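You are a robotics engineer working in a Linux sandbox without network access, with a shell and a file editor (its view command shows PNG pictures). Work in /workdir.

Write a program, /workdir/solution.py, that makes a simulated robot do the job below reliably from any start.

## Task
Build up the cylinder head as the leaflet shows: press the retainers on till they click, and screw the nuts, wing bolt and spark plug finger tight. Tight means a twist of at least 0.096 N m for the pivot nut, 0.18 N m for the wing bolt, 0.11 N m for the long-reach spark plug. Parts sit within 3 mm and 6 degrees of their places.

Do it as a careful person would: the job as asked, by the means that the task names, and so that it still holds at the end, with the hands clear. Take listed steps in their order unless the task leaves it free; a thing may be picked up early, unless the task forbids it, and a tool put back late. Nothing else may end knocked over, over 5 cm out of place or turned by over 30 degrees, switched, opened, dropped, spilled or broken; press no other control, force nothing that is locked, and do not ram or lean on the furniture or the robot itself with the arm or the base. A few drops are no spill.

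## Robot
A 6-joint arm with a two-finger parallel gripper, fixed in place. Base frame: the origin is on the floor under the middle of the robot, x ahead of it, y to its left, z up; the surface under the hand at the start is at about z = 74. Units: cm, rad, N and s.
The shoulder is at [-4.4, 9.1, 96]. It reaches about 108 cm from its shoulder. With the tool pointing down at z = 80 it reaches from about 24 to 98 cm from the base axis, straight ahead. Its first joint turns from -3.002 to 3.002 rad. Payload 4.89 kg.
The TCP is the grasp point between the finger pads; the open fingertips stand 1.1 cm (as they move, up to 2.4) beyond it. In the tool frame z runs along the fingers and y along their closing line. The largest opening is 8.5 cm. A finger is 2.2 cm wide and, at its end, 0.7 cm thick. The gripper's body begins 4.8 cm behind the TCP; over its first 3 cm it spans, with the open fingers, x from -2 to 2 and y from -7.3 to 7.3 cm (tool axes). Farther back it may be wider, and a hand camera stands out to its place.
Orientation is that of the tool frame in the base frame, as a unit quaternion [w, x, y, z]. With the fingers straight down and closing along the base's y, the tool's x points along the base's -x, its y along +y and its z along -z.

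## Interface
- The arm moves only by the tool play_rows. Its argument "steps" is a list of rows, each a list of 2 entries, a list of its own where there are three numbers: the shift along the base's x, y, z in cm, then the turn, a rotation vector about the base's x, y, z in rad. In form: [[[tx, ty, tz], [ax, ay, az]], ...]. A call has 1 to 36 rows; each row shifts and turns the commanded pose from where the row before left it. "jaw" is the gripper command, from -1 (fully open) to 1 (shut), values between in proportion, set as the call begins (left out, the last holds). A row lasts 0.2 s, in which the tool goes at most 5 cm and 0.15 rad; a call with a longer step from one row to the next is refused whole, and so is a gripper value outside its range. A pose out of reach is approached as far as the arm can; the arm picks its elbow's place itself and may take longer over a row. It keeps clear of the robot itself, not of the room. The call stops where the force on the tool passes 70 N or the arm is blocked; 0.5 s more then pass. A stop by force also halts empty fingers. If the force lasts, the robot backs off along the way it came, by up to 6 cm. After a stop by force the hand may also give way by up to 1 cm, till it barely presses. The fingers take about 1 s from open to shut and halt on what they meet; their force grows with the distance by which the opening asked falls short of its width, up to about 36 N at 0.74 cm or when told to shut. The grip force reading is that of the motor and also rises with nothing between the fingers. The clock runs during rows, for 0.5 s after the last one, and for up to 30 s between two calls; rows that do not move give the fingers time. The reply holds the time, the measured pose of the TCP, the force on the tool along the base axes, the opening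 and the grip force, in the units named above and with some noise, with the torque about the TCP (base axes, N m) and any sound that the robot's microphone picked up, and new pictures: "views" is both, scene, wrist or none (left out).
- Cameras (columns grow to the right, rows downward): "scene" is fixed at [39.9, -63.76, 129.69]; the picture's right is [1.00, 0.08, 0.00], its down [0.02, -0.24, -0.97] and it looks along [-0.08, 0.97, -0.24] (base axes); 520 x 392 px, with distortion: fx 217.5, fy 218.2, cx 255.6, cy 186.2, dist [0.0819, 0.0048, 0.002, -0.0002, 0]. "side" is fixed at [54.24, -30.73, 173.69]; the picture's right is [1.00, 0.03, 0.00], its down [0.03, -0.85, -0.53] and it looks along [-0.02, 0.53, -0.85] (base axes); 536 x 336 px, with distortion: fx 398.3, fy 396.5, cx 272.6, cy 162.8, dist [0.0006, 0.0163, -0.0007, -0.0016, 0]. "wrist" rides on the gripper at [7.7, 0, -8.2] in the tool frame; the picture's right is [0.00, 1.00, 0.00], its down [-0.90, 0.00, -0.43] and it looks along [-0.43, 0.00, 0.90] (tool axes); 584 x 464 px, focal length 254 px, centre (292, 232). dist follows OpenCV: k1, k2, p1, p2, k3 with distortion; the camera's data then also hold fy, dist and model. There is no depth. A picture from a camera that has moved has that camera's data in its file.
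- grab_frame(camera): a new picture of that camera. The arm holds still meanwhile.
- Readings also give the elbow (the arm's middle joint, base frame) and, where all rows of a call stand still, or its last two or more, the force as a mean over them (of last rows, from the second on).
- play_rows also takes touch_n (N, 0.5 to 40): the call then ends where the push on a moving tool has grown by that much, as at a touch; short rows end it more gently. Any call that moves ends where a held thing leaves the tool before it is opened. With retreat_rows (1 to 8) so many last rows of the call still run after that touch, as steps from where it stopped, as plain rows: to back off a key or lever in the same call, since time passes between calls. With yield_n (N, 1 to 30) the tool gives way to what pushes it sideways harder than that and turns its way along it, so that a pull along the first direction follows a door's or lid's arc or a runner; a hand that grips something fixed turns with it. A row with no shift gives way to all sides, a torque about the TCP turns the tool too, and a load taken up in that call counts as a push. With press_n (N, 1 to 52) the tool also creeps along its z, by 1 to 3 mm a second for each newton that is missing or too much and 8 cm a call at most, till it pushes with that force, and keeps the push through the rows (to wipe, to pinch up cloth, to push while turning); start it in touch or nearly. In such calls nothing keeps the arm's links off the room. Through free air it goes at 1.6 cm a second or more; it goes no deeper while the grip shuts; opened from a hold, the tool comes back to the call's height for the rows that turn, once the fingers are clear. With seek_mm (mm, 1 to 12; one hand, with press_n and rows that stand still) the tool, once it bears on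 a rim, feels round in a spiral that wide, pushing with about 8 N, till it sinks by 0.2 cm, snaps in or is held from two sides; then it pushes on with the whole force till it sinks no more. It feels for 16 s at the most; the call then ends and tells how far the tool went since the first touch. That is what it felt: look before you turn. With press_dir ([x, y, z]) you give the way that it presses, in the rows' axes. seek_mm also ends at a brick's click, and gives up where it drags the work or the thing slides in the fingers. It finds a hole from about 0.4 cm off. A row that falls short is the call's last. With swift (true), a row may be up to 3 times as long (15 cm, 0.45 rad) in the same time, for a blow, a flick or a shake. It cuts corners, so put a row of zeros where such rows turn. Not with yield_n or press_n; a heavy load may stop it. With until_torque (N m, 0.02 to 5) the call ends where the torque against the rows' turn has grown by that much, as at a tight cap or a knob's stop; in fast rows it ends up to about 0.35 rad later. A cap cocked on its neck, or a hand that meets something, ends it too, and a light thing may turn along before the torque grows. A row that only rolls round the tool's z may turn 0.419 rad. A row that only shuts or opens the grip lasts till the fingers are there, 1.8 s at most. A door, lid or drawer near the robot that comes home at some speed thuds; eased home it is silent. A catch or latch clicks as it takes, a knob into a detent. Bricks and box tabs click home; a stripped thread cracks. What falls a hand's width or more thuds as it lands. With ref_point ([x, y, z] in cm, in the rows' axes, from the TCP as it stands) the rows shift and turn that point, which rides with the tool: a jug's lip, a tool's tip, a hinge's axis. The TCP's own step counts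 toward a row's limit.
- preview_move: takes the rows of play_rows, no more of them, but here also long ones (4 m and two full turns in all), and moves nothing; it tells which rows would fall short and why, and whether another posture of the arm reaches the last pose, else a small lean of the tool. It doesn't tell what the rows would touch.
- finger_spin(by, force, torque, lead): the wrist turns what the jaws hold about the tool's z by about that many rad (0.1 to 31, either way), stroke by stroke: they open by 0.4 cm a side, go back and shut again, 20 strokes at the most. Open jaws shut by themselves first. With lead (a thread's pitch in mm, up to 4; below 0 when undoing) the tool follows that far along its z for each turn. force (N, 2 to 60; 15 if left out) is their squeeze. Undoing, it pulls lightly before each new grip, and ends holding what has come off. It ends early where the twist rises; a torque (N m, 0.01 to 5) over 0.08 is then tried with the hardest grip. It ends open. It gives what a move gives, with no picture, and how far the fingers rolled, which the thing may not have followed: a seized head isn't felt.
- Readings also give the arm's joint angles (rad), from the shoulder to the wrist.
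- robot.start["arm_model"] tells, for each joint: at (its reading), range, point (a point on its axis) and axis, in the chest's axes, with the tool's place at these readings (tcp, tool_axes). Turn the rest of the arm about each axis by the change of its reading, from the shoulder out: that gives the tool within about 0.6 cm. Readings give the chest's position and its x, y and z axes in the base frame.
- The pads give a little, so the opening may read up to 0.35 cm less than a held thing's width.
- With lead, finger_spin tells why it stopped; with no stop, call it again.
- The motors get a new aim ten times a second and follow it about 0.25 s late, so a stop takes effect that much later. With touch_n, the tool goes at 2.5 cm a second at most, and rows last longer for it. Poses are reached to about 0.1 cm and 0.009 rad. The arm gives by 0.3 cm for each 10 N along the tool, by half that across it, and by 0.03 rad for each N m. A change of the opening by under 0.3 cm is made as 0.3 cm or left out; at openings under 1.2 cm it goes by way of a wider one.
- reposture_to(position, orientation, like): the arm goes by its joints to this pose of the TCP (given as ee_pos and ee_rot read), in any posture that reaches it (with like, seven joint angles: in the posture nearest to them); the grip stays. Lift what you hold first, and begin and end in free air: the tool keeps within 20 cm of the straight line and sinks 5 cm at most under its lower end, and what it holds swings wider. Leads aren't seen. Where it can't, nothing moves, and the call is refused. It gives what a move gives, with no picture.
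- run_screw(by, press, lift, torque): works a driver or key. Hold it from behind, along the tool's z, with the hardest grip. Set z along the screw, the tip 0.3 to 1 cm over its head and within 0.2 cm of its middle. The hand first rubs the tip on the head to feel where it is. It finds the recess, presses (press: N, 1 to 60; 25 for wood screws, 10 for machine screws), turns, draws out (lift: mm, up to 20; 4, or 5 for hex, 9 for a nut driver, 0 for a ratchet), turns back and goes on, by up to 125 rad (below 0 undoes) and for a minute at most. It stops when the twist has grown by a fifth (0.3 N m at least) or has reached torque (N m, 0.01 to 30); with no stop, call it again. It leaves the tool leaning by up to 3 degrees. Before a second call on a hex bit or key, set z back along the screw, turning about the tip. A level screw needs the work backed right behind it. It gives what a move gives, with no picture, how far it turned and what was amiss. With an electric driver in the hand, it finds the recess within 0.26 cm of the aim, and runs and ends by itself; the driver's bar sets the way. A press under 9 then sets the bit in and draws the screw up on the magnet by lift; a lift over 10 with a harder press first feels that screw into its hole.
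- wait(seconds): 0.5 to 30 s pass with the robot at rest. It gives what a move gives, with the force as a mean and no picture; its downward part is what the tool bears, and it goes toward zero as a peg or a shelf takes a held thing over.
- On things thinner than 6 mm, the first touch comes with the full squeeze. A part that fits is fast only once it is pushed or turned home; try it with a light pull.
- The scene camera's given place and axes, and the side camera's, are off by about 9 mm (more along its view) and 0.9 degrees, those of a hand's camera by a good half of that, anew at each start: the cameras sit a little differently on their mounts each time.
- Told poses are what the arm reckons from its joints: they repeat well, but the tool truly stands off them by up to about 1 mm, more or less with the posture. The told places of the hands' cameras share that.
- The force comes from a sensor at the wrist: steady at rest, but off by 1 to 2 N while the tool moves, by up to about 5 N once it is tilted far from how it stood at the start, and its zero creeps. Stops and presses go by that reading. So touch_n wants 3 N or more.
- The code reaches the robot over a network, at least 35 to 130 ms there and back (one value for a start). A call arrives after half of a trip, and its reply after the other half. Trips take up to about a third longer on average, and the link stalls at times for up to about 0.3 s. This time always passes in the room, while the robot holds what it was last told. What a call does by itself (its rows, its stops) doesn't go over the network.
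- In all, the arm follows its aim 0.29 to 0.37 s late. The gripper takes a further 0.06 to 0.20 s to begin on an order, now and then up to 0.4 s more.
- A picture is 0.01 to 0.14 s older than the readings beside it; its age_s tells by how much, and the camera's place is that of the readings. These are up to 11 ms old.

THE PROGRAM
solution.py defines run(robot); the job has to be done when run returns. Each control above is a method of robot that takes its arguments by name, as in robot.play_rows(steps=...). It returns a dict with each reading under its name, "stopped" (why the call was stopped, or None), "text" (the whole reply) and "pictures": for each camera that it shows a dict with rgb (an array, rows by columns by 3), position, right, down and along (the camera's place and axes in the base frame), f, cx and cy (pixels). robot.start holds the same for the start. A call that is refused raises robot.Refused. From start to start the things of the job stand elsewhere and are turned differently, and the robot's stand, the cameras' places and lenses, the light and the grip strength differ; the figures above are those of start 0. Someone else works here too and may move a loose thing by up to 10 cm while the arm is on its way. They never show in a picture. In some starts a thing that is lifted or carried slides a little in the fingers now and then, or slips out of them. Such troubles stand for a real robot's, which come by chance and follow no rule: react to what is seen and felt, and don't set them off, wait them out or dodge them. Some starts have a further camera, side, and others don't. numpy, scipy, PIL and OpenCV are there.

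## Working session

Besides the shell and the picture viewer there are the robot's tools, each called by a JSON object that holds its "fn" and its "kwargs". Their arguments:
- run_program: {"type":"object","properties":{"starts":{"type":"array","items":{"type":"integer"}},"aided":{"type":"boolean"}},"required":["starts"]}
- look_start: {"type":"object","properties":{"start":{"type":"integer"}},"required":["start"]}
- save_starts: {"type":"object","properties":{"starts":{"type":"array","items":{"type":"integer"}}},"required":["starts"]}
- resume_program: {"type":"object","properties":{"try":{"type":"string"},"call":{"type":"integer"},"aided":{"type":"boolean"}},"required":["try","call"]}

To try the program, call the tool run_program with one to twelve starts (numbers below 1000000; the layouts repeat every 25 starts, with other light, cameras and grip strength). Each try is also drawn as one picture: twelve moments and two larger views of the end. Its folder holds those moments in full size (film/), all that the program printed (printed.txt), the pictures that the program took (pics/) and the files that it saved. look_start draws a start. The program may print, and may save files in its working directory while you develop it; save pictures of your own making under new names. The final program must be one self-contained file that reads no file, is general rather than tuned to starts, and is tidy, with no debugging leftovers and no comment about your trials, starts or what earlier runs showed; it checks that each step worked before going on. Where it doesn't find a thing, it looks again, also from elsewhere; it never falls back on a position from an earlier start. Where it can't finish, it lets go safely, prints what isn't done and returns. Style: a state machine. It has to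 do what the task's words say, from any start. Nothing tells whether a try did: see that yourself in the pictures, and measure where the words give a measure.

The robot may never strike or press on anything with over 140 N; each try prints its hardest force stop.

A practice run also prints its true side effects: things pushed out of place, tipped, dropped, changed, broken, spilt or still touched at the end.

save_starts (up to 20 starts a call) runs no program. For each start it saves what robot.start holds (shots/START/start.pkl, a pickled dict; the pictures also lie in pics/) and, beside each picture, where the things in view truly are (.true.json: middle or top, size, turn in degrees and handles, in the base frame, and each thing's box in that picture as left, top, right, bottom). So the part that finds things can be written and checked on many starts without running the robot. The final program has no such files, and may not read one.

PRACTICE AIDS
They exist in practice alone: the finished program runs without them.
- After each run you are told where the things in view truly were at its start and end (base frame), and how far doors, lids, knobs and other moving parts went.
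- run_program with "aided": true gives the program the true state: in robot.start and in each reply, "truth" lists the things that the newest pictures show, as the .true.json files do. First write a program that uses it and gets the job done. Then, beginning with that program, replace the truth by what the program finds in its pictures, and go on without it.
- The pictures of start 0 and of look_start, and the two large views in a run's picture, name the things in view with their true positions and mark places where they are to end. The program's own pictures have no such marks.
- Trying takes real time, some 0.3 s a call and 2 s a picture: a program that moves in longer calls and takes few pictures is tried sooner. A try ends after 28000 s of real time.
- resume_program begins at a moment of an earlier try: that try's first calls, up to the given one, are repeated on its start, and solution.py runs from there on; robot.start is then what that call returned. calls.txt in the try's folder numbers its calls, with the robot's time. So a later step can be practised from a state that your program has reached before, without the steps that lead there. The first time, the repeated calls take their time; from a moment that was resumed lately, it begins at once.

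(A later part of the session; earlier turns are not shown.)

```bash
cd /workdir && cat src/30_bench.py; cat src/10_geometry.py
```

```text
# ---------------------------------------------------------------------------------------------
# Shapes
# ---------------------------------------------------------------------------------------------


class Solid:
    """A convex body between two level outlines. The camera looks for its edges unless it is
    'plain'; a 'mark' is only a line on another body."""

    def __init__(self, bottom, top, z0, z1, role="body"):
        self.low = np.c_[bottom, np.full(len(bottom), z0)]
        self.high = np.c_[top, np.full(len(top), z1)]
        self.role = role
        self.round = False

    def moved(self, pose):
        self.low, self.high = apply(pose, self.low), apply(pose, self.high)
        return self

    def faces(self):
        """The normals of the sides, the bottom and the top, and a point on each."""
        sides = unit(np.cross(np.roll(self.low, -1, 0) - self.low, self.high - self.low))
        up = unit(np.cross(self.low, np.roll(self.low, -1, 0)).sum(0))
        return np.vstack([sides, -up, up]), np.vstack([self.low, self.low[0], self.high[0]])

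    def points(self):
        """Points all over the sides."""
        rings = np.linspace(self.low, self.high, int(np.linalg.norm(self.high[0] - self.low[0]) / 1.5) + 2)
        if self.round:
            return rings[:, ::4].reshape(-1, 3)
        return np.vstack([np.linspace(a, b, int(np.linalg.norm(b - a) / 2.5) + 1, endpoint=False)
                          for ring in rings for a, b in zip(ring, np.roll(ring, -1, 0))])

    def edges(self, spacing):
        """Rows of a point on an edge, the edge's direction and the normals of its two faces."""
        *sides, down, up = self.faces()[0]
        lines = []
        for k, side in enumerate(sides):
            following = (k + 1) % len(sides)
            lines.append((self.high[k], self.high[following], side, up))
            if self.role == "body":
                lines.append((self.low[k], self.low[following], side, down))
                lines.append((self.low[k], self.high[k], sides[k - 1], side))
        rows = []
        for a, b, first, second in lines:
            count = int(np.linalg.norm(b - a) / spacing + 0.7)
            rows += [(a + (b - a) * (k + 0.5) / count, unit(b - a), first, second) for k in range(count)]
        return rows


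def polygon(width, sides):
    """The outline of a regular polygon, by its width across the flats."""
    angles = (np.arange(sides) + 0.5) * 2 * np.pi / sides
    return width / 2 / np.cos(np.pi / sides) * np.c_[np.cos(angles), np.sin(angles)]


def oblong(half_x, half_y, corner=0.0):
    """The outline of a rectangle with rounded corners."""
    steps = np.linspace(0, np.pi / 2, 4) if corner else [0.0]
    return np.array([np.array([sx * (half_x - corner), sy * (half_y - corner)])
                     + corner * heading(k * np.pi / 2 + step)[:2]
                     for k, (sx, sy) in enumerate([(1, 1), (-1, 1), (-1, -1), (1, -1)]) for step in steps])


def prism(outline, z0, z1, at=(0, 0), role="body"):
    outline = np.add(outline, at)
    return Solid(outline, outline, z0, z1, role)


def drum(width, z0, z1, at=(0, 0), top=None, role="body"):
    sides = 20 if width > 1 else 16
    solid = Solid(polygon(width, sides) + at, polygon(top or width, sides) + at, z0, z1, role)
    solid.round = True
    return solid


def mark(outline, z, at=(0, 0)):
    return prism(outline, z - 0.01, z, at, "mark")


def hole(width, z, at=(0, 0)):
    return mark(polygon(width, 12 if width > 0.7 else 8), z, at)


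class Shape:
    """Solids joined to one thing, with points along the edges that a camera can see of it."""

    def __init__(self, solids, spacing=0.25, margin=0.0):
        self.margin = margin
        self.bodies = [solid for solid in solids if solid.role != "mark"]
        faces = [solid.faces() for solid in self.bodies]
        self.normals = np.vstack([normals for normals, _ in faces])
        self.offsets = np.concatenate([(normals * points).sum(1) for normals, points in faces])
        self.firsts = np.cumsum([0] + [len(normals) for normals, _ in faces[:-1]])
        self.corners = [np.vstack([solid.low, solid.high]) for solid in self.bodies]
        low = np.array([corners.min(0) for corners in self.corners])
        high = np.array([corners.max(0) for corners in self.corners])
        self.centres, self.halves = (low + high) / 2, (high - low) / 2
        self.round = np.array([solid.round for solid in self.bodies])
        self.middle = (low.min(0) + high.max(0)) / 2
        self.radius = np.linalg.norm(np.vstack(self.corners) - self.middle, axis=1).max()
        edges, marks = [np.array([row for solid in solids if solid.role == role
                                  for row in solid.edges(spacing)]).reshape(-1, 4, 3)
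                        for role in ("body", "mark")]
        point, _, first, second = edges.transpose(1, 0, 2)
        buried = sum(self.contains(point + 0.02 * way) for way in (first + second, first - second, second - first))
        self.edges = np.vstack([edges[buried % 2 == 0], marks])

    def contains(self, points):
        heights = points @ self.normals.T - self.offsets
        return (np.maximum.reduceat(heights, self.firsts, 1) < 0).any(1)

    def hides(self, points, eye):
        """Whether the shape stands between each point and the eye."""
        near = points @ self.normals.T - self.offsets + 0.02
        far = eye @ self.normals.T - self.offsets + 0.02
        share = near / np.where(near == far, 1e-9, near - far)
        enter = np.where(near > 0, np.where(far > 0, 2, share), 0)
        leave = np.where(far > 0, share, 1)
        return (np.maximum.reduceat(enter, self.firsts, 1) < np.minimum.reduceat(leave, self.firsts, 1)).any(1)

    def outline(self, eye):
        """Which edge points show from the eye: creases, and the contours of round faces."""
        point, _, first, second = self.edges.transpose(1, 0, 2)
        a, b = ((eye - point) * first).sum(1) > 0, ((eye - point) * second).sum(1) > 0
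        shown = np.flatnonzero(np.where((first * second).sum(1) > 0.8, a != b, a | b))
        return shown[~self.hides(point[shown], eye)]

    def distance(self, points):
        """How far each point is from the boxes and drums round the bodies; negative inside."""
        offset = np.abs(points[..., None, :] - self.centres)
        excess = offset - self.halves
        radial = np.hypot(offset[..., 0], offset[..., 1]) - self.halves[:, 0]
        excess[..., 0] = np.where(self.round, radial, excess[..., 0])
        excess[..., 1] = np.where(self.round, -99, excess[..., 1])
        each = np.linalg.norm(np.maximum(excess, 0), axis=-1) + np.minimum(excess.max(-1), 0)
        return each.min(-1) - self.margin


# ---------------------------------------------------------------------------------------------
# What stands on the bench
# ---------------------------------------------------------------------------------------------

# The head's frame has its origin on the table under the centre post, x toward the valves and the
# plug hole toward -y. A part's frame has its origin at the end that goes on first and its z upward
# when fitted; a rocker's x points to its tapered end.
SIDES = (-2.6, 2.6)
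VALVE_X, SOCKET_X = 2.6, -2.4
PLUG_HOLE = (0.0, -9.0)
STUD_TOP = 16.0
RACK_HOLES = {"rod": [(0, 7.45), (0, 2.95)], "bolt": [(0, -2.03)], "plug": [(0, -7.32)]}
STAND_HEIGHT = 1.4
LEAFLET_SLOPE = 54 * DEG
WING = np.array([(0.3, 8.2), (1.1, 8.2), (1.75, 8.95), (1.73, 9.72), (1.0, 9.76), (0.3, 9.05)])
STANDING = frame()
ON_EDGE = frame(rot([np.pi / 2, 0, 0]))
FLIPPED = frame(rot([np.pi, 0, 0]))

SHAPES = {
    "spring": Shape([drum(2.21, 0, 2.37), hole(1.68, 2.37)]),
    "retainer": Shape([drum(1.55, 0, 0.3), drum(2.31, 0.3, 1.07), hole(0.7, 1.07), hole(0.7, 0).moved(FLIPPED)]),
    "nut": Shape([prism(polygon(1.66, 6), 0.03, 1.14), hole(0.95, 1.2), hole(1.6, 1.2)]),
    "rod": Shape([drum(0.55, 0.2, 10.25)], 0.32),
    "rocker": Shape([drum(1.87, 0.47, 1.33), drum(1.5, 0, 1.33, (-2.42, 0)), hole(0.97, 1.33),
                     prism([(-2.42, -0.74), (0, -0.74), (0, 0.74), (-2.42, 0.74)], 0.47, 1.33),
                     prism([(0, -0.85), (3.13, -0.41), (3.13, 0.41), (0, 0.85)], 0.47, 1.33),
                     prism(oblong(0.35, 0.3), 0, 0.47, (2.6, 0)),
                     hole(0.97, -0.47).moved(FLIPPED), hole(0.9, 0, (-2.42, 0)).moved(FLIPPED)]),
    "gasket": Shape([prism(oblong(0.35, 5.3), 0, 0.27, (x, 0), "plain") for x in (-5.03, 5.03)]
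                    + [prism(oblong(4.9, 0.35), 0, 0.27, (0, y), "plain") for y in (-5.45, 5.45)]
                    + [mark(oblong(5.39, 5.8, 0.8), 0.28), mark(oblong(4.68, 5.09, 0.55), 0.28)], 0.45),
    "cover": Shape([Solid(oblong(5.36, 5.76, 0.7), oblong(4.74, 5.14, 0.7), 0, 6.5),
                    prism(oblong(1.68, 2.3, 0.6), 6.5, 8.07), hole(0.7, 8.07)], 0.35),
    "bolt": Shape([drum(0.55, 0.23, 7.75), drum(1.62, 7.75, 7.95), drum(1.06, 7.95, 9.0)]
                  + [prism(WING, -0.2, 0.2).moved(level(0, 0, 0, yaw) @ ON_EDGE) for yaw in (0, np.pi)]),
    "plug": Shape([drum(1.35, 0, 1.87), drum(1.92, 1.87, 2.95), prism(polygon(2.1, 6), 2.95, 4.02),
                   drum(1.3, 4.02, 7.2, top=1.02), drum(0.45, 7.2, 8.1)]),
    "head": Shape([prism(oblong(7, 10), 0, 0.65, (0, -2.2)),
                   prism(oblong(5.2, 5.6, 1), 0.65, 9.4, role="plain"),
                   prism(oblong(5.38, 5.78), 9.4, 10.03), drum(1.78, 10.03, 12.03), hole(1.3, 12.03),
                   mark(oblong(4.62, 5.02, 0.5), 10.7), mark(oblong(4.42, 4.82, 0.3), 10.7),
                   prism(oblong(2, 2.65), 0.65, 4.4, (0, -7.65), "plain"),
                   prism(oblong(3.6, 3.4), 4.4, 7.7, (0, -8.4), "plain"),
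                   prism(oblong(1.9, 2.9), 7.7, 8.47, (0, -7.9), "plain"), hole(1.5, 8.47, PLUG_HOLE),
                   prism(oblong(3.1, 1.5), 4.7, 9.3, (0, 6.5), "plain")]
                  + [prism(oblong(0.1, 4.9), 10, 10.4, (x, 0), "plain") for x in (-4.52, 4.52)]
                  + [prism(oblong(4.5, 0.1), 10, 10.4, (0, y), "plain") for y in (-4.92, 4.92)]
                  + [drum(1.1, 0.65, 1.2, (x, y), role="plain") for x in (-6.1, 6.1) for y in (-11.15, 6.8)]
                  + [solid for y in SIDES for solid in (
                      drum(1.3, 10, 10.55, (SOCKET_X, y), role="plain"), hole(1.0, 10.6, (SOCKET_X, y)),
                      drum(1.4, 10, 13.6, (0, y), role="plain"), drum(0.78, 13.6, STUD_TOP, (0, y)),
                      drum(0.6, 10, 13.5, (VALVE_X, y), role="plain"))], 0.3),
    "rack": Shape([prism(oblong(1.67, 9.46), 0, 3), hole(0.72, 3, *RACK_HOLES["bolt"]),
                   hole(1.5, 3, *RACK_HOLES["plug"])], 0.3),
    "stand": Shape([prism(oblong(6, 4.3), 0, STAND_HEIGHT, role="plain")]),
    "leaflet": Shape([prism(oblong(16.4, 21), -25, 0, (16.4, 0), "plain"),
                      mark(oblong(16.4, 21), 0.01, (16.4, 0))], 1.0, margin=0.5),
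}
GASKET_RING = np.array(mark(oblong(5.04, 5.45, 0.7), 0.24).edges(0.4))[:, 0]
NAMES = {"spring": "valve spring", "retainer": "spring retainer", "rod": "push rod", "rocker": "rocker arm",
         "nut": "pivot nut", "gasket": "cover gasket", "cover": "rocker cover", "bolt": "wing bolt",
         "plug": "spark plug"}
SHAFTS = ("rod", "bolt", "plug")
REVERSIBLE = ("spring", "rod", "nut", "gasket")


def grounded(kind, rotation, lift=0.0):
    """The pose in which a part, turned so, just touches the ground."""
    return frame(rotation, (lift - (np.vstack(SHAPES[kind].corners) @ rotation[2]).min()) * UP)


def lying(kind, roll=0.0, lift=0.0):
    """A part's pose on its side, with its top end toward +x. The bolt rests on its collar."""
    pitch = 4.8 * DEG if kind == "bolt" else 0.0
    return grounded(kind, rot([0, np.pi / 2 - pitch, 0]) @ rot(roll * UP), lift)


def overturned(kind):
    return grounded(kind, FLIPPED[:3, :3])


class Thing:
    """Something on the bench. It is askew if it need not lie flat on the table."""

    def __init__(self, kind, pose, shape=None, askew=False):
        self.kind, self.pose = kind, pose
        self.shape = shape or SHAPES[kind]
        self.fitted, self.askew = False, askew
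        self.failed_grasps = []

    @property
    def middle(self):
        return apply(self.pose, self.shape.middle)

    @property
    def upright(self):
        return self.pose[2, 2] > 0.95

    @property
    def on_its_side(self):
        return abs(self.pose[2, 2]) < 0.7

    @property
    def upside_down(self):
        return self.pose[2, 2] <= -0.7

    @property
    def roll(self):
        """How a thing on its side is turned about its own axis."""
        return azimuth(self.pose[2, :2] * (-1, 1))

    @property
    def bottom(self):
        return apply(self.pose, np.vstack(self.shape.corners))[:, 2].min()

    @property
    def top(self):
        return apply(self.pose, np.vstack(self.shape.corners))[:, 2].max()

    def points(self):
        """Points all over the thing's bodies, in its own frame."""
        return np.vstack([solid.points() for solid in self.shape.bodies])

    def distance(self, points):
        return self.shape.distance(apply(inverse(self.pose), points))

    def hides(self, points, eye):
        back = inverse(self.pose)
        return self.shape.hides(apply(back, points), apply(back, eye))


class Bench:
    """The table's height, the things found on it and the outline of the area that they cover."""

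    def __init__(self, table):
        self.table = table
        self.things, self.unseen, self.mirages = [], [], []
        self.area = None

    def all(self, kind):
        return [thing for thing in self.things if thing.kind == kind]

    def loose(self, kind):
        return [thing for thing in self.all(kind) if not thing.fitted]

    @property
    def head(self):
        return self.all("head")[0]

    def outline_area(self):
        """Notes the area among the things, which is sure to be on the table."""
        spots = [thing.pose[:2, 3] for thing in self.things]
        self.area = cv2.convexHull(np.array(spots, np.float32))

    def room_round(self, thing):
        """How near the thing comes to another one; negative if they overlap."""
        return self.distance(apply(thing.pose, thing.points()), [thing, *self.unseen]).min()

    def admits(self, thing):
        """Whether the thing can be where it seems to be. A shaft may stand in a hole, the gasket may
        lie round things or hang between the head's fins, and other parts may sit round the head's
        studs or in the gasket's stand."""
        if thing.kind in SHAFTS and thing.upright:
            return True
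        hollow = self.all("stand") + self.unseen
        apart = self.distance(thing.middle + [0 * UP, 0.4 * UP], [thing, *self.all("head"), *hollow]).min()
        sunk = np.mean(self.distance(apply(thing.pose, thing.points()), [thing, *hollow]) < -0.6)
        return ((sunk < 0.15 if thing.kind == "gasket" else apart > 0.15 and not sunk)
                and thing.bottom > self.table - 0.4
                and all(np.linalg.norm(thing.middle - point) > 1.5 for point in self.mirages))

    def distance(self, points, skip=(), limit=9.0):
        """How far each point is from the nearest thing, up to a limit."""
        nearest = np.full(np.shape(points)[:-1], limit)
        for thing in self.things + self.unseen:
            if thing not in skip:
                close = np.linalg.norm(points - thing.middle, axis=-1) < thing.shape.radius + limit
                nearest[close] = np.minimum(nearest[close], thing.distance(points[close]))
        return nearest
"""Builds up a cylinder head as its leaflet shows, guided by the wrist camera and by touch.

Lengths are in cm and angles in rad. A pose is a 4 x 4 matrix in the robot's base frame.
"""
import collections
import contextlib
import copy
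import enum
import functools
import itertools

import cv2
import numpy as np
from scipy import fft
from scipy.ndimage import distance_transform_edt, maximum_filter1d
from scipy.optimize import least_squares
from scipy.spatial.transform import Rotation

# ---------------------------------------------------------------------------------------------
# Poses
# ---------------------------------------------------------------------------------------------

DEG = np.pi / 180
FULL = 2 * np.pi
UP = np.array([0.0, 0.0, 1.0])


def frame(rotation=None, origin=(0, 0, 0)):
    pose = np.eye(4)
    if rotation is not None:
        pose[:3, :3] = rotation
    pose[:3, 3] = origin
    return pose


def rot(vector):
    return cv2.Rodrigues(np.asarray(vector, float))[0]


def rotvec(rotation):
    return Rotation.from_matrix(rotation).as_rotvec()


def level(x, y, z, yaw=0.0):
    """An upright pose."""
    return frame(rot(yaw * UP), (x, y, z))


def shifted(pose, shift):
    return frame(pose[:3, :3], pose[:3, 3] + shift)


def turned(pose, vector, pivot):
    """The pose turned by a rotation vector about a point."""
    rotation = rot(vector)
    return frame(rotation @ pose[:3, :3], pivot + rotation @ (pose[:3, 3] - pivot))


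def inverse(pose):
    return frame(pose[:3, :3].T, -pose[:3, :3].T @ pose[:3, 3])


def apply(pose, points):
    return np.asarray(points, float) @ pose[:3, :3].T + pose[:3, 3]


def apply_each(poses, points):
    return points @ poses[:, :3, :3].transpose(0, 2, 1) + poses[:, None, :3, 3]


def unit(vectors):
    return vectors / np.maximum(np.linalg.norm(vectors, axis=-1, keepdims=True), 1e-9)


def wrap(angle):
    return (angle + np.pi) % (2 * np.pi) - np.pi


def azimuth(vector):
    return np.arctan2(vector[1], vector[0])


def heading(angle):
    return np.array([np.cos(angle), np.sin(angle), 0.0])


def swing(source, target):
    """The smallest rotation vector that takes one unit vector to another."""
    axis = np.cross(source, target)
    return unit(axis) * np.arctan2(np.linalg.norm(axis), np.dot(source, target))


def gap(a, b):
    """The level distance between two poses."""
    return np.hypot(*(a[:2, 3] - b[:2, 3]))


def hand(yaw, lean=0.0, roll=0.0):
    """A tool orientation: fingers down and closing along y, then leant about the closing line
    (camera upward if positive), rolled across it and turned about the vertical."""
    return rot(yaw * UP) @ rot([roll, 0, 0]) @ rot([0, lean, 0]) @ np.diag([-1.0, 1.0, -1.0])


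def tilt_and_yaw(pose):
    tilt = swing(-UP, pose[:3, 2])
    return tilt, azimuth(-(rot(-tilt) @ pose[:3, 0]))


def line(a, b, step, angle=0.1):
    """Poses from a (left out) to b along a straight line, for small changes of orientation."""
    shift, turn = b[:3, 3] - a[:3, 3], rotvec(b[:3, :3] @ a[:3, :3].T)
    count = int(max(1, np.ceil(np.linalg.norm(shift) / step), np.ceil(np.linalg.norm(turn) / angle)))
    return [frame(rot(turn * s) @ a[:3, :3], a[:3, 3] + shift * s)
            for s in np.arange(1, count + 1) / count]


class Setback(Exception):
    """A step did not go as planned; the job tries again from a safe state."""


class NoWay(Setback):
    """The arm cannot get to a pose without touching something."""


class Missed(Setback):
    """The held part did not find its way in."""


class Slip(Setback):
    """The held part left the fingers."""
```

```bash
cd /workdir && cat src/40_planner.py
```

```text
# ---------------------------------------------------------------------------------------------
# Planning: clearance, routes, grasps and places
# ---------------------------------------------------------------------------------------------

ARM_RADIUS = 5.5
MIDDLE_REACH = 62.0
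TRAVEL_MARGINS = (1.8, 1.0)
CARRY_HEIGHT = 4.3
DETOUR = 16.0
STEEPEST = 2.5
LEAST_ROOM = 0.2
BRUSHING = -0.35
APPROACH = 5.0
HOVER = 1.6
RETREAT = 3.5
LET_GO = 0.1
EASY = 2.5
SHALLOW = 0.35
# How the hand may stand to a part, in degrees. A slant is a lean over a lying part's top end, and
# comes with how awkward it is.
LEANS = (0, 12, -12, 24, -24, 36, -36, 48, 54, 58)
ROLLS = (0, 12, -12, 22, -22, 32, -32)
SLANTS = {45: 0, 38: 0.5, 52: 0.5, 28: 2.6, 16: 3.5}


class Hold:
    """A way to take a part: a point between the pads and the closing line (None: any across its
    axis), both in the part's frame, the width there, how far the fingertips go past the point,
    their least height over the part's underside, the posture from which it is fitted so, and the
    end that the hand has to come from (1: the top, -1: the bottom, 0: either)."""

    def __init__(self, point, closing, width, depth=1.2, floor=0.15, fits=None, end=0):
        self.point, self.closing = np.array(point, float), closing
        self.width, self.depth, self.floor, self.fits, self.end = width, depth, floor, fits, end


HOLDS = {
    "spring": [Hold((0, 0, 1.8), None, 2.3, 0.75, fits="upright"), Hold((0, 0, 1.2), None, 2.3)],
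    "retainer": [Hold((0, 0, 0.7), None, 2.35, 0.45, fits="upright"), Hold((0, 0, 0.6), None, 2.35)],
    "nut": [Hold((0, 0, 0.7), heading(turn * DEG), 1.7, 0.5, fits="upright") for turn in (30, 90, 150)]
           + [Hold((0, 0, z), None, 1.9) for z in (0.85, 0.6)],
    "rod": [Hold((0, 0, 9.7), None, 0.6, 1.0, fits="upright"),
            Hold((0, 0, 8.8), None, 0.6, floor=0.05, fits="lying")]
           + [Hold((0, 0, z), None, 0.6, floor=0.05) for z in (5.25, 7, 3.5, 1.7, 0.4, 10)],
    "rocker": [Hold((0, 0, 0.8), (0, 1, 0), 1.9, 0.55, fits="upright"),
               Hold((0, 0, 0.9), (0, 1, 0), 1.9), Hold((0, 0, 0.9), (0, 0, 1), 0.9),
               Hold((0.05, 0, 0.95), (1, 0, 0), 6.35)],
    "gasket": [Hold((x, 0, 0.2), (1, 0, 0), 0.7, 0.3, -0.1, "upright") for x in (-5.03, 5.03)]
              + [Hold((x, y, 0.14), (0, 1, 0), 0.7, 0.3, -0.1) for x in (0, -3, 3) for y in (-5.45, 5.45)]
              + [Hold((x, y, 0.14), (1, 0, 0), 0.7, 0.3, -0.1) for x in (-5.03, 5.03) for y in (-3.3, 3.3)],
    "cover": [Hold((0, 0, 7.5), (1, 0, 0), 3.35, 0.65, fits="upright", end=1),
              Hold((0, 0, 7.5), (0, 1, 0), 4.6, 0.65, fits="upright", end=1),
              Hold((0, 0, 7.9), (1, 0, 0), 3.35, 0.4, end=1), Hold((0, 0, 7.9), (0, 1, 0), 4.6, 0.4, end=1)]
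             + [Hold((x, y, 1.0), unit(np.array([x, y, 0])), 0.55, 1.0, end=-1)
                for x, y in ((5.1, 0), (-5.1, 0), (0, 5.5), (0, -5.5))],
    "bolt": [Hold((0, 0, 9.3), (1, 0, 0), 3.6, 0.8, fits="upright"),
             Hold((0, 0, 9.15), (1, 0, 0), 3.6, floor=0.1, fits="lying"),
             Hold((0, 0, 5.7), None, 0.6, floor=0.1, fits="lying"),
             Hold((0, 0, 6.4), None, 0.6, floor=0.1), Hold((0, 0, 4.0), None, 0.6, floor=0.1)],
    "plug": [Hold((0, 0, 6.6), None, 1.15, 1.0, fits="upright"), Hold((0, 0, 6.0), None, 1.2, fits="lying"),
             Hold((0, 0, 5.5), None, 1.2), Hold((0, 0, 3.4), None, 2.3), Hold((0, 0, 0.7), None, 1.4),
             Hold((0, 0, 4.05), (0, 0, 1), 8.1)],
}


class Grasp:
    def __init__(self, pose, hold, opening, depth, cost):
        self.pose, self.hold, self.opening, self.depth, self.cost = pose, hold, opening, depth, cost

    @property
    def release(self):
        """The opening that lets go of the part."""
        return min(self.hold.width + 0.7, MAX_OPENING)

    def centred(self, held):
        """The part's pose in the tool frame once the pads have closed on it."""
        if self.hold.closing is None:
            turn = swing(held[:3, 2], unit(held[:3, 2] * [1, 0, 1]))
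        else:
            closing = held[:3, :3] @ self.hold.closing
            turn = swing(closing, np.sign(closing * [0, 1, 0]))
        point = apply(held, self.hold.point)
        return shifted(turned(held, turn, point), point * [0, -1, 0])


class Place:
    """Where a part is put: its pose at rest, the turn about the vertical after which it fits as
    well, and how far above the pose it clears everything, has to find its way in, and may stop."""

    def __init__(self, name, pose, period, clear, entry, slack):
        self.name, self.pose = name, pose
        self.clear, self.entry, self.slack = clear, entry, slack
        self.poses = [turned(pose, yaw * UP, pose[:3, 3]) for yaw in np.arange(0, FULL - 0.01, period)]


def straddles(part, pose, opening):
    """Whether the open hand, coming down to the pose, is clear of the part that it is to take."""
    balls = hand_balls(opening)
    return all((part.distance(apply(pose, balls[:, :3]) + rise * UP) - balls[:, 3]).min() > -0.12
               for rise in (0, APPROACH / 2, APPROACH))


class Planner:
    def __init__(self, arm, bench):
        self.arm, self.bench = arm, bench
        self.kinematics = arm.kinematics

    def clearance(self, poses, opening, skip=(), load=None):
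        """For each tool pose the room round the robot and the points it carries (tool frame);
        far below zero if the arm does not reach it."""
        poses = np.asarray(poses).reshape(-1, 4, 4)
        balls = hand_balls(opening)
        if load is not None:
            balls = np.vstack([balls, np.c_[load, np.zeros(len(load))]])
        fine, _, _, links = self.kinematics.solve(poses)
        room = np.full(len(poses), -99.0)
        if fine.any():
            points = np.concatenate([apply_each(poses[fine], balls[:, :3]), links[fine]], 1)
            radii = np.r_[balls[:, 3], np.full(links.shape[1], ARM_RADIUS)]
            over_table = points[..., 2] - self.bench.table + np.where(radii == 0, 0.6, 0)
            room[fine] = (np.minimum(self.bench.distance(points, skip), over_table) - radii).min(1)
        return room

    def room(self, poses, opening, skip, offsets, least=LEAST_ROOM):
        """For each tool pose the least room on the way to it, given as (rise, retreat) offsets."""
        room = np.full(len(poses), 99.0)
        for rise, retreat in offsets:
            alive = np.flatnonzero(room > least)
            if not len(alive):
                break
            way = [shifted(poses[k], rise * UP - retreat * poses[k][:3, 2]) for k in alive]
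            room[alive] = np.minimum(room[alive], self.clearance(way, opening, skip))
        return room

    def sweep(self, a, b, track, step):
        """Poses from a to b over a track of points, with the wrist rolling the way that it can."""
        _, first, last, _ = self.kinematics.solve([a, b])
        (tilt_a, yaw_a), (tilt_b, yaw_b) = tilt_and_yaw(a), tilt_and_yaw(b)
        natural = (first[1] - first[0]) - (last[1] - last[0])
        turn, tilt = natural + wrap(yaw_b - yaw_a - natural), tilt_b - tilt_a
        points = np.vstack([a[:3, 3], *track, b[:3, 3]])
        lengths = np.r_[0, np.cumsum(np.linalg.norm(np.diff(points, axis=0), axis=1) + 1e-6)]
        count = max(1, lengths[-1] / step, (abs(turn) + np.linalg.norm(tilt)) / 0.1)
        shares = np.linspace(0, 1, int(np.ceil(count)) + 1)
        points = np.transpose([np.interp(shares * lengths[-1], lengths, axis) for axis in points.T])
        bearings = np.arctan2(points[:, 1], points[:, 0]) - azimuth(points[0])
        yaws = yaw_a + bearings + shares * (turn - bearings[-1])
        return np.array([frame(rot(tilt_a + share * tilt) @ hand(yaw), point)
                         for share, yaw, point in zip(shares, yaws, points)])

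    def tracks(self, a, b):
        """Tracks from a to b: straight, bent toward the robot, and round the head from all sides."""
        start, goal = a[:3, 3], b[:3, 3]
        yield []
        for pull in (8, 18):
            yield [end - pull * heading(azimuth(end)) for end in (start, goal)]
        for head in self.bench.all("head"):
            centre = np.r_[head.middle[:2], start[2]]
            first, radius = azimuth(start - centre), np.linalg.norm(start - centre)
            for bearing in azimuth(head.pose[:3, 0]) + np.arange(8) * np.pi / 4:
                yield [centre + (radius + share * (DETOUR - radius)) * heading(first + share * wrap(bearing - first))
                       for share in np.linspace(0.2, 1, 5)]

    def drawn_in(self, poses):
        """The poses, drawn toward the middle of the arm's range as far as it takes to have them within reach."""
        poses = poses.copy()
        for _ in range(12):
            beyond = ~self.kinematics.solve(poses)[0]
            if not beyond.any():
                break
            spots = poses[beyond, :2, 3]
            poses[beyond, :2, 3] += 0.8 * unit(spots) * np.sign(MIDDLE_REACH - np.hypot(*spots.T))[:, None]
        return poses

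    def raised(self, poses, margin, opening, skip, load):
        """The poses, lifted so far that they pass over all things; None if the arm can't do that."""
        blocked = np.arange(len(poses))
        for _ in range(30):
            poses = self.drawn_in(poses)
            room = self.clearance(poses[blocked], opening, skip, load)
            blocked = blocked[room < margin]
            if not len(blocked) or room.min() < -90:
                break
            poses[blocked, 2, 3] += 1.2
        if len(blocked):
            return None
        heights = maximum_filter1d(poses[:, 2, 3], 3) if load is not None else poses[:, 2, 3]
        apart = np.linalg.norm(poses[:, None, :2, 3] - poses[:, :2, 3], axis=2)
        poses[:, 2, 3] = (heights - STEEPEST * np.maximum(apart - 2, 0)).max(1)
        poses = self.drawn_in(poses)
        return poses if self.clearance(poses, opening, skip, load).min() > margin / 2 else None

    def fall_risk(self, poses, load):
        """How much harm it would do if the load slipped somewhere on the way."""
        points = apply_each(poses, load)
        below = points.mean(1) * [1, 1, 0] + (self.bench.table + 5) * UP
        over_head = self.bench.head.distance(below) < np.ptp(load[:, :2], axis=0).min() / 2 + 1.5
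        harm = 1 + 0.15 * (points[..., 2].min(1) - self.bench.table) + 8 * over_head
        return np.linalg.norm(np.diff(poses[:, :3, 3], axis=0), axis=1) @ harm[1:]

    def way_out(self, rise):
        """The pose so far above the arm's, or the nearest one to it that is well within reach."""
        above = shifted(self.arm.pose, rise * UP)
        changes = sorted(itertools.product(range(-15, 30), (0, -0.15, 0.15)), key=lambda k: abs(k[0]) + abs(k[1]))
        poses = [shifted(above @ level(0, 0, 0, turn), -pull * heading(azimuth(above[:3, 3])))
                 for pull, turn in changes]
        return poses[self.kinematics.solve(poses)[0].argmax()]

    def lifts(self, part, held):
        """Shifts that take up the held part. If it lies askew it may be hooked on something: then
        slanting ones follow, and the one on which it rubs least comes first."""
        def rubbing(shift):
            way = [share * shift for share in np.linspace(0.15, 1, 6)] + [shift + rise * UP for rise in (2, 4, 7)]
            room = self.clearance([shifted(self.arm.pose, step) for step in way], self.arm.width, [part], load)
            return np.clip(LEAST_ROOM - room, 0, 3).sum() + 0.05 * np.hypot(*shift[:2])

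        load = apply(held, part.points())
        slanting = [aside * heading(turn * DEG) + rise * UP
                    for aside, rise in ((2, 4), (5, 4), (7, 1.5)) for turn in range(0, 360, 30)]
        return sorted([4 * UP] + (slanting if part.askew else []), key=rubbing)

    def route(self, goal, opening, skip=(), load=None):
        """Rows' poses from where the arm is to the goal. A load is carried low, and beside the head
        for as long as can be."""
        start = self.way_out(0)
        step = 4.0 if load is None else 2.5
        tight = np.minimum(LEAST_ROOM, self.clearance([start, goal], opening, skip, load) - 0.1).clip(-3)
        for margin in TRAVEL_MARGINS:
            ways = []
            for track in self.tracks(start, goal):
                poses = self.sweep(start, goal, track, step)
                if load is not None:
                    lowest = apply_each(poses, load)[..., 2].min(1)
                    poses[1:-1, 2, 3] += self.bench.table + CARRY_HEIGHT - lowest[1:-1]
                poses = self.raised(poses, margin, opening, skip, load)
                if poses is not None and all(
                        self.clearance(line(end, corner, 1.5), opening, skip, load).min() >= least
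                        for end, corner, least in zip((start, goal), poses[[0, -1]], tight)):
                    ways.append(poses)
                    if load is None:
                        break
            if ways:
                way = ways[0] if load is None else min(ways, key=lambda poses: self.fall_risk(poses, load))
                corners = [self.arm.pose, start, *way[:1].repeat(1 + (way[0, 2, 3] > start[2, 3]), 0), *way[1:]]
                corners += [way[-1], goal] if not np.allclose(way[-1], goal, atol=0.01) else []
                return [pose for a, b in zip(corners, corners[1:]) for pose in line(a, b, step + 0.5, 0.145)]
        raise NoWay("there is no free way for the arm")

    def viewpoint(self, point, yaw):
        """A tool pose with the camera at the point or as near to it as there is room, else the present one."""
        changes = itertools.product(range(-30, 49, 3), (0, 3, 7, 12), (0, 30, -30, 70, -70))
        for pull, rise, turn in sorted(changes, key=lambda k: max(k[0], -3 * k[0]) + k[1] + abs(k[2]) / 6):
            rotation = hand(yaw + turn * DEG)
            origin = point - rotation @ CAMERA_PLACE
            pose = frame(rotation, origin + rise * UP - pull * heading(azimuth(origin)))
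            if self.clearance([pose], MAX_OPENING)[0] > 2.5:
                return pose
        return self.arm.pose

    def grasp_pose(self, part, hold, rotation, opening, deepest):
        """The tool pose that has the hold's point between the pads, as deep as is allowed. A point
        that lies low is taken by the lower corners of a leaning hand's pads."""
        point = apply(part.pose, hold.point)
        across, closing, along = rotation.T
        sine, cosine = abs(across[2]), -along[2]
        floor = max(part.bottom + hold.floor, self.bench.table + min(hold.floor, 0.05))
        height = point[2] - floor - (opening / 2 + PAD_THICKNESS) * abs(closing[2])
        inset = PAD_HALF_WIDTH - 0.6 * min(sine / 0.7, 1) * (part.kind in SHAFTS)
        depth = min(deepest, (height - inset * sine) / cosine)
        if depth < 0.2 and sine > 0.1:
            depth = min(0.2, height / (sine + cosine))
            inset = min(inset, (height - depth * cosine) / sine)
        if depth < 0.13 or hold.end and hold.end * along @ part.pose[:3, 2] > -0.35:
            return None
        sideways = (PAD_HALF_WIDTH - inset) * np.sign(across[2])
        return frame(rotation, point + sideways * across - (fingertip(hold.width) - depth) * along)

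    def hand_angles(self, part, hold, direct):
        """Yaws, leans and rolls of a hand that closes the way the hold asks, and how awkward each is."""
        axis = part.pose[:3, 2]
        closing = np.zeros(3) if hold.closing is None else part.pose[:3, :3] @ hold.closing
        if direct and part.on_its_side:
            return [(azimuth(axis) + np.pi * behind, (-slant if behind else slant) * DEG, 0, awkward + behind)
                    for slant, awkward in SLANTS.items() for behind in (0, 1) if abs(closing[2]) < 0.12]
        if hold.closing is not None:
            slope = np.arcsin(0.999 * closing[2]) if abs(closing[2]) > 0.15 else 0.0
            ways = [(azimuth(closing) - side * 90 * DEG, side * slope) for side in (-1, 1)]
        elif abs(axis[2]) < 0.95:
            ways = [(azimuth(axis) + turn, roll * DEG) for turn in (0, np.pi) for roll in ROLLS]
        else:
            ways = [(yaw * DEG, 0.0) for yaw in range(0, 360, 15)]
        return [(yaw, lean * DEG, roll, (abs(lean) + 2 * abs(roll) / DEG) / 15)
                for yaw, roll in ways for lean in ((0,) if direct else LEANS) if abs(roll) < 50 * DEG]

    def grasp_options(self, part, direct, spares):
        """All grasps that suit the part's shape, whatever stands round it, but for those that failed twice."""
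        posture = "lying" if part.on_its_side else "upright" if part.upright else "upset"
        for rank, hold in enumerate(HOLDS[part.kind]):
            if direct and hold.fits != posture:
                continue
            depths = {hold.depth, min(hold.depth, SHALLOW)} if part.askew else {hold.depth}
            for (*angles, awkward), spare, deepest in itertools.product(
                    self.hand_angles(part, hold, direct), spares, depths):
                opening = min(hold.width + spare, MAX_OPENING)
                pose = self.grasp_pose(part, hold, hand(*angles), opening, deepest)
                if pose is None or hold.end >= 0 and not straddles(part, pose, opening):
                    continue
                failures = sum(len(line(pose, failed, 0.5)) < 3 for failed in part.failed_grasps)
                if failures < 2:
                    depth = fingertip(hold.width) - apply(inverse(pose) @ part.pose, hold.point)[2]
                    awkward += EASY * part.askew if direct else 0.2 * rank + 15 * max(0, 0.3 - depth)
                    awkward += (hold.fits not in (posture, None)) + (spare < 1) + (deepest < hold.depth)
                    yield Grasp(pose, hold, opening, depth, awkward + 3 * failures)

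    def grasps(self, part, direct, least=LEAST_ROOM):
        """The grasps that have room, best first. A direct one lets the part be fitted from it."""
        options = list(self.grasp_options(part, direct, (1.6, 0.8) if least > 0 else (0.55,)))
        skip = [part] + (self.bench.all("stand") if part.kind == "gasket" else [])
        found = []
        for opening in {grasp.opening for grasp in options}:
            group = [grasp for grasp in options if grasp.opening == opening]
            poses = [grasp.pose for grasp in group]
            room = self.room(poses, opening, skip, [(0, 0), (1.5, 0), (3, 0), (APPROACH, 0)], least)
            for grasp, spare, roll in zip(group, room, self.kinematics.solve(poses)[2]):
                if spare > least:
                    grasp.cost += 4 * max(0, 0.7 - spare)
                    found.append((grasp.cost + 0.15 * abs(roll - self.arm.roll), grasp))
        return [grasp for _, grasp in sorted(found, key=lambda entry: entry[0])]

    def easy_grasps(self, part):
        return [grasp for grasp in self.grasps(part, True)[:12] if grasp.cost < EASY]

    def placements(self, part, grasp, held, place, least=LEAST_ROOM):
        """The poses of the part in the place that leave the hand room, the best first."""
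        tools = [pose @ inverse(held) for pose in place.poses]
        way = [(0, 0), (0, RETREAT / 2), (0, RETREAT), (place.clear / 2, 0), (place.clear + HOVER, 0)]
        room = self.room(tools, grasp.release, [part], way, least)
        cost = 4 * np.maximum(0, 0.8 - room) + 0.3 * abs(self.kinematics.solve(tools)[2])
        return [place.poses[k] for k in np.argsort(cost) if room[k] > least]

    def fits(self, part, grasp, held, place):
        """Whether the hand can put the part into the place from above."""
        return place.pose[2, :3] @ held[2, :3] < -0.15 and bool(self.placements(part, grasp, held, place))

    def choose(self, part, grasps, places):
        """The first of the places that one of the grasps can bring the part to, and that grasp."""
        for place in places:
            for grasp in grasps:
                if self.fits(part, grasp, inverse(grasp.pose) @ part.pose, place):
                    return grasp, place
        return None

    def free_spots(self, radius, near, skip=()):
        """Points on the table, in easy reach and among the things on it, with room round them."""
        grid = apply(self.bench.head.pose, [(x, y, 0) for x in range(-30, 16, 2) for y in range(-46, 25, 2)])
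        grid = grid[[cv2.pointPolygonTest(self.bench.area, tuple(point[:2]), True) > 1 for point in grid]]
        grid[:, 2] = self.bench.table
        room = self.bench.distance(grid + 0.5 * UP, skip, radius + 8) - radius
        strain = abs(np.hypot(*grid.T[:2]) - MIDDLE_REACH).clip(12)
        cost = np.linalg.norm(grid - near, axis=1) - 4 * room + 2 * strain
        spots = []
        for k in np.argsort(cost + 100 * (room < 2)):
            if room[k] > 0.3 and all(np.linalg.norm(grid[k] - spot) > 6 for spot in spots):
                spots.append(grid[k])
        return spots[:5]

    def rests(self, part, righting=True):
        """Places on the table for the part: as it lies, or a quarter turn nearer to upright. The thin
        gasket is always laid flat, and let go higher so that leaning fingers have room."""
        if part.kind == "gasket":
            rests = [level(0, 0, 0.7) @ (FLIPPED if part.upside_down else STANDING)]
        elif part.kind in SHAFTS:
            rolls = [np.sign(part.roll) * 90 * DEG] * (part.kind == "bolt") + [part.roll]
            rests = [lying(part.kind, roll) for roll in rolls]
        elif part.upside_down:
            rolls = (90, 270) if part.kind == "rocker" else (0, 90, 180, 270)
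            rests = [lying(part.kind, roll * DEG) for roll in rolls] if righting else [overturned(part.kind)]
        else:
            rests = [lying(part.kind, part.roll) if part.on_its_side and not righting else STANDING]
        spots, points = self.free_spots(0.75 * part.shape.radius, part.middle, [part]), part.points()
        for spot, turn, rest in itertools.product(spots, range(0, 360, 30), rests):
            centred = shifted(rest, -apply(rest, part.shape.middle) * [1, 1, 0])
            pose = level(*(spot + LET_GO * UP), azimuth(self.bench.head.pose[:3, 0]) + turn * DEG) @ centred
            if self.bench.distance(apply(pose, points), [part]).min() > 0.6:
                yield Place("table", pose, FULL, 2.0, 0.6, 1.0)

    def choose_rest(self, part, grasps, goals, righting=True, tries=None):
        """A grasp and a place on the table from where the part can be brought to one of the goals,
        if need be by way of further such places."""
        former, tries = (part.pose, part.askew), tries or itertools.count()
        for place in self.rests(part, righting) if grasps else ():
            found = self.choose(part, grasps, [place])
            if found:
                part.pose, part.askew = shifted(place.pose, -LET_GO * UP), False
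                if part.upright or part.kind in SHAFTS:
                    handy = self.choose(part, self.easy_grasps(part), goals)
                else:
                    handy = self.choose_rest(part, self.grasps(part, False), goals, tries=tries)
                part.pose, part.askew = former
                if handy or next(tries) > 130:
                    return handy and found
        return None
```

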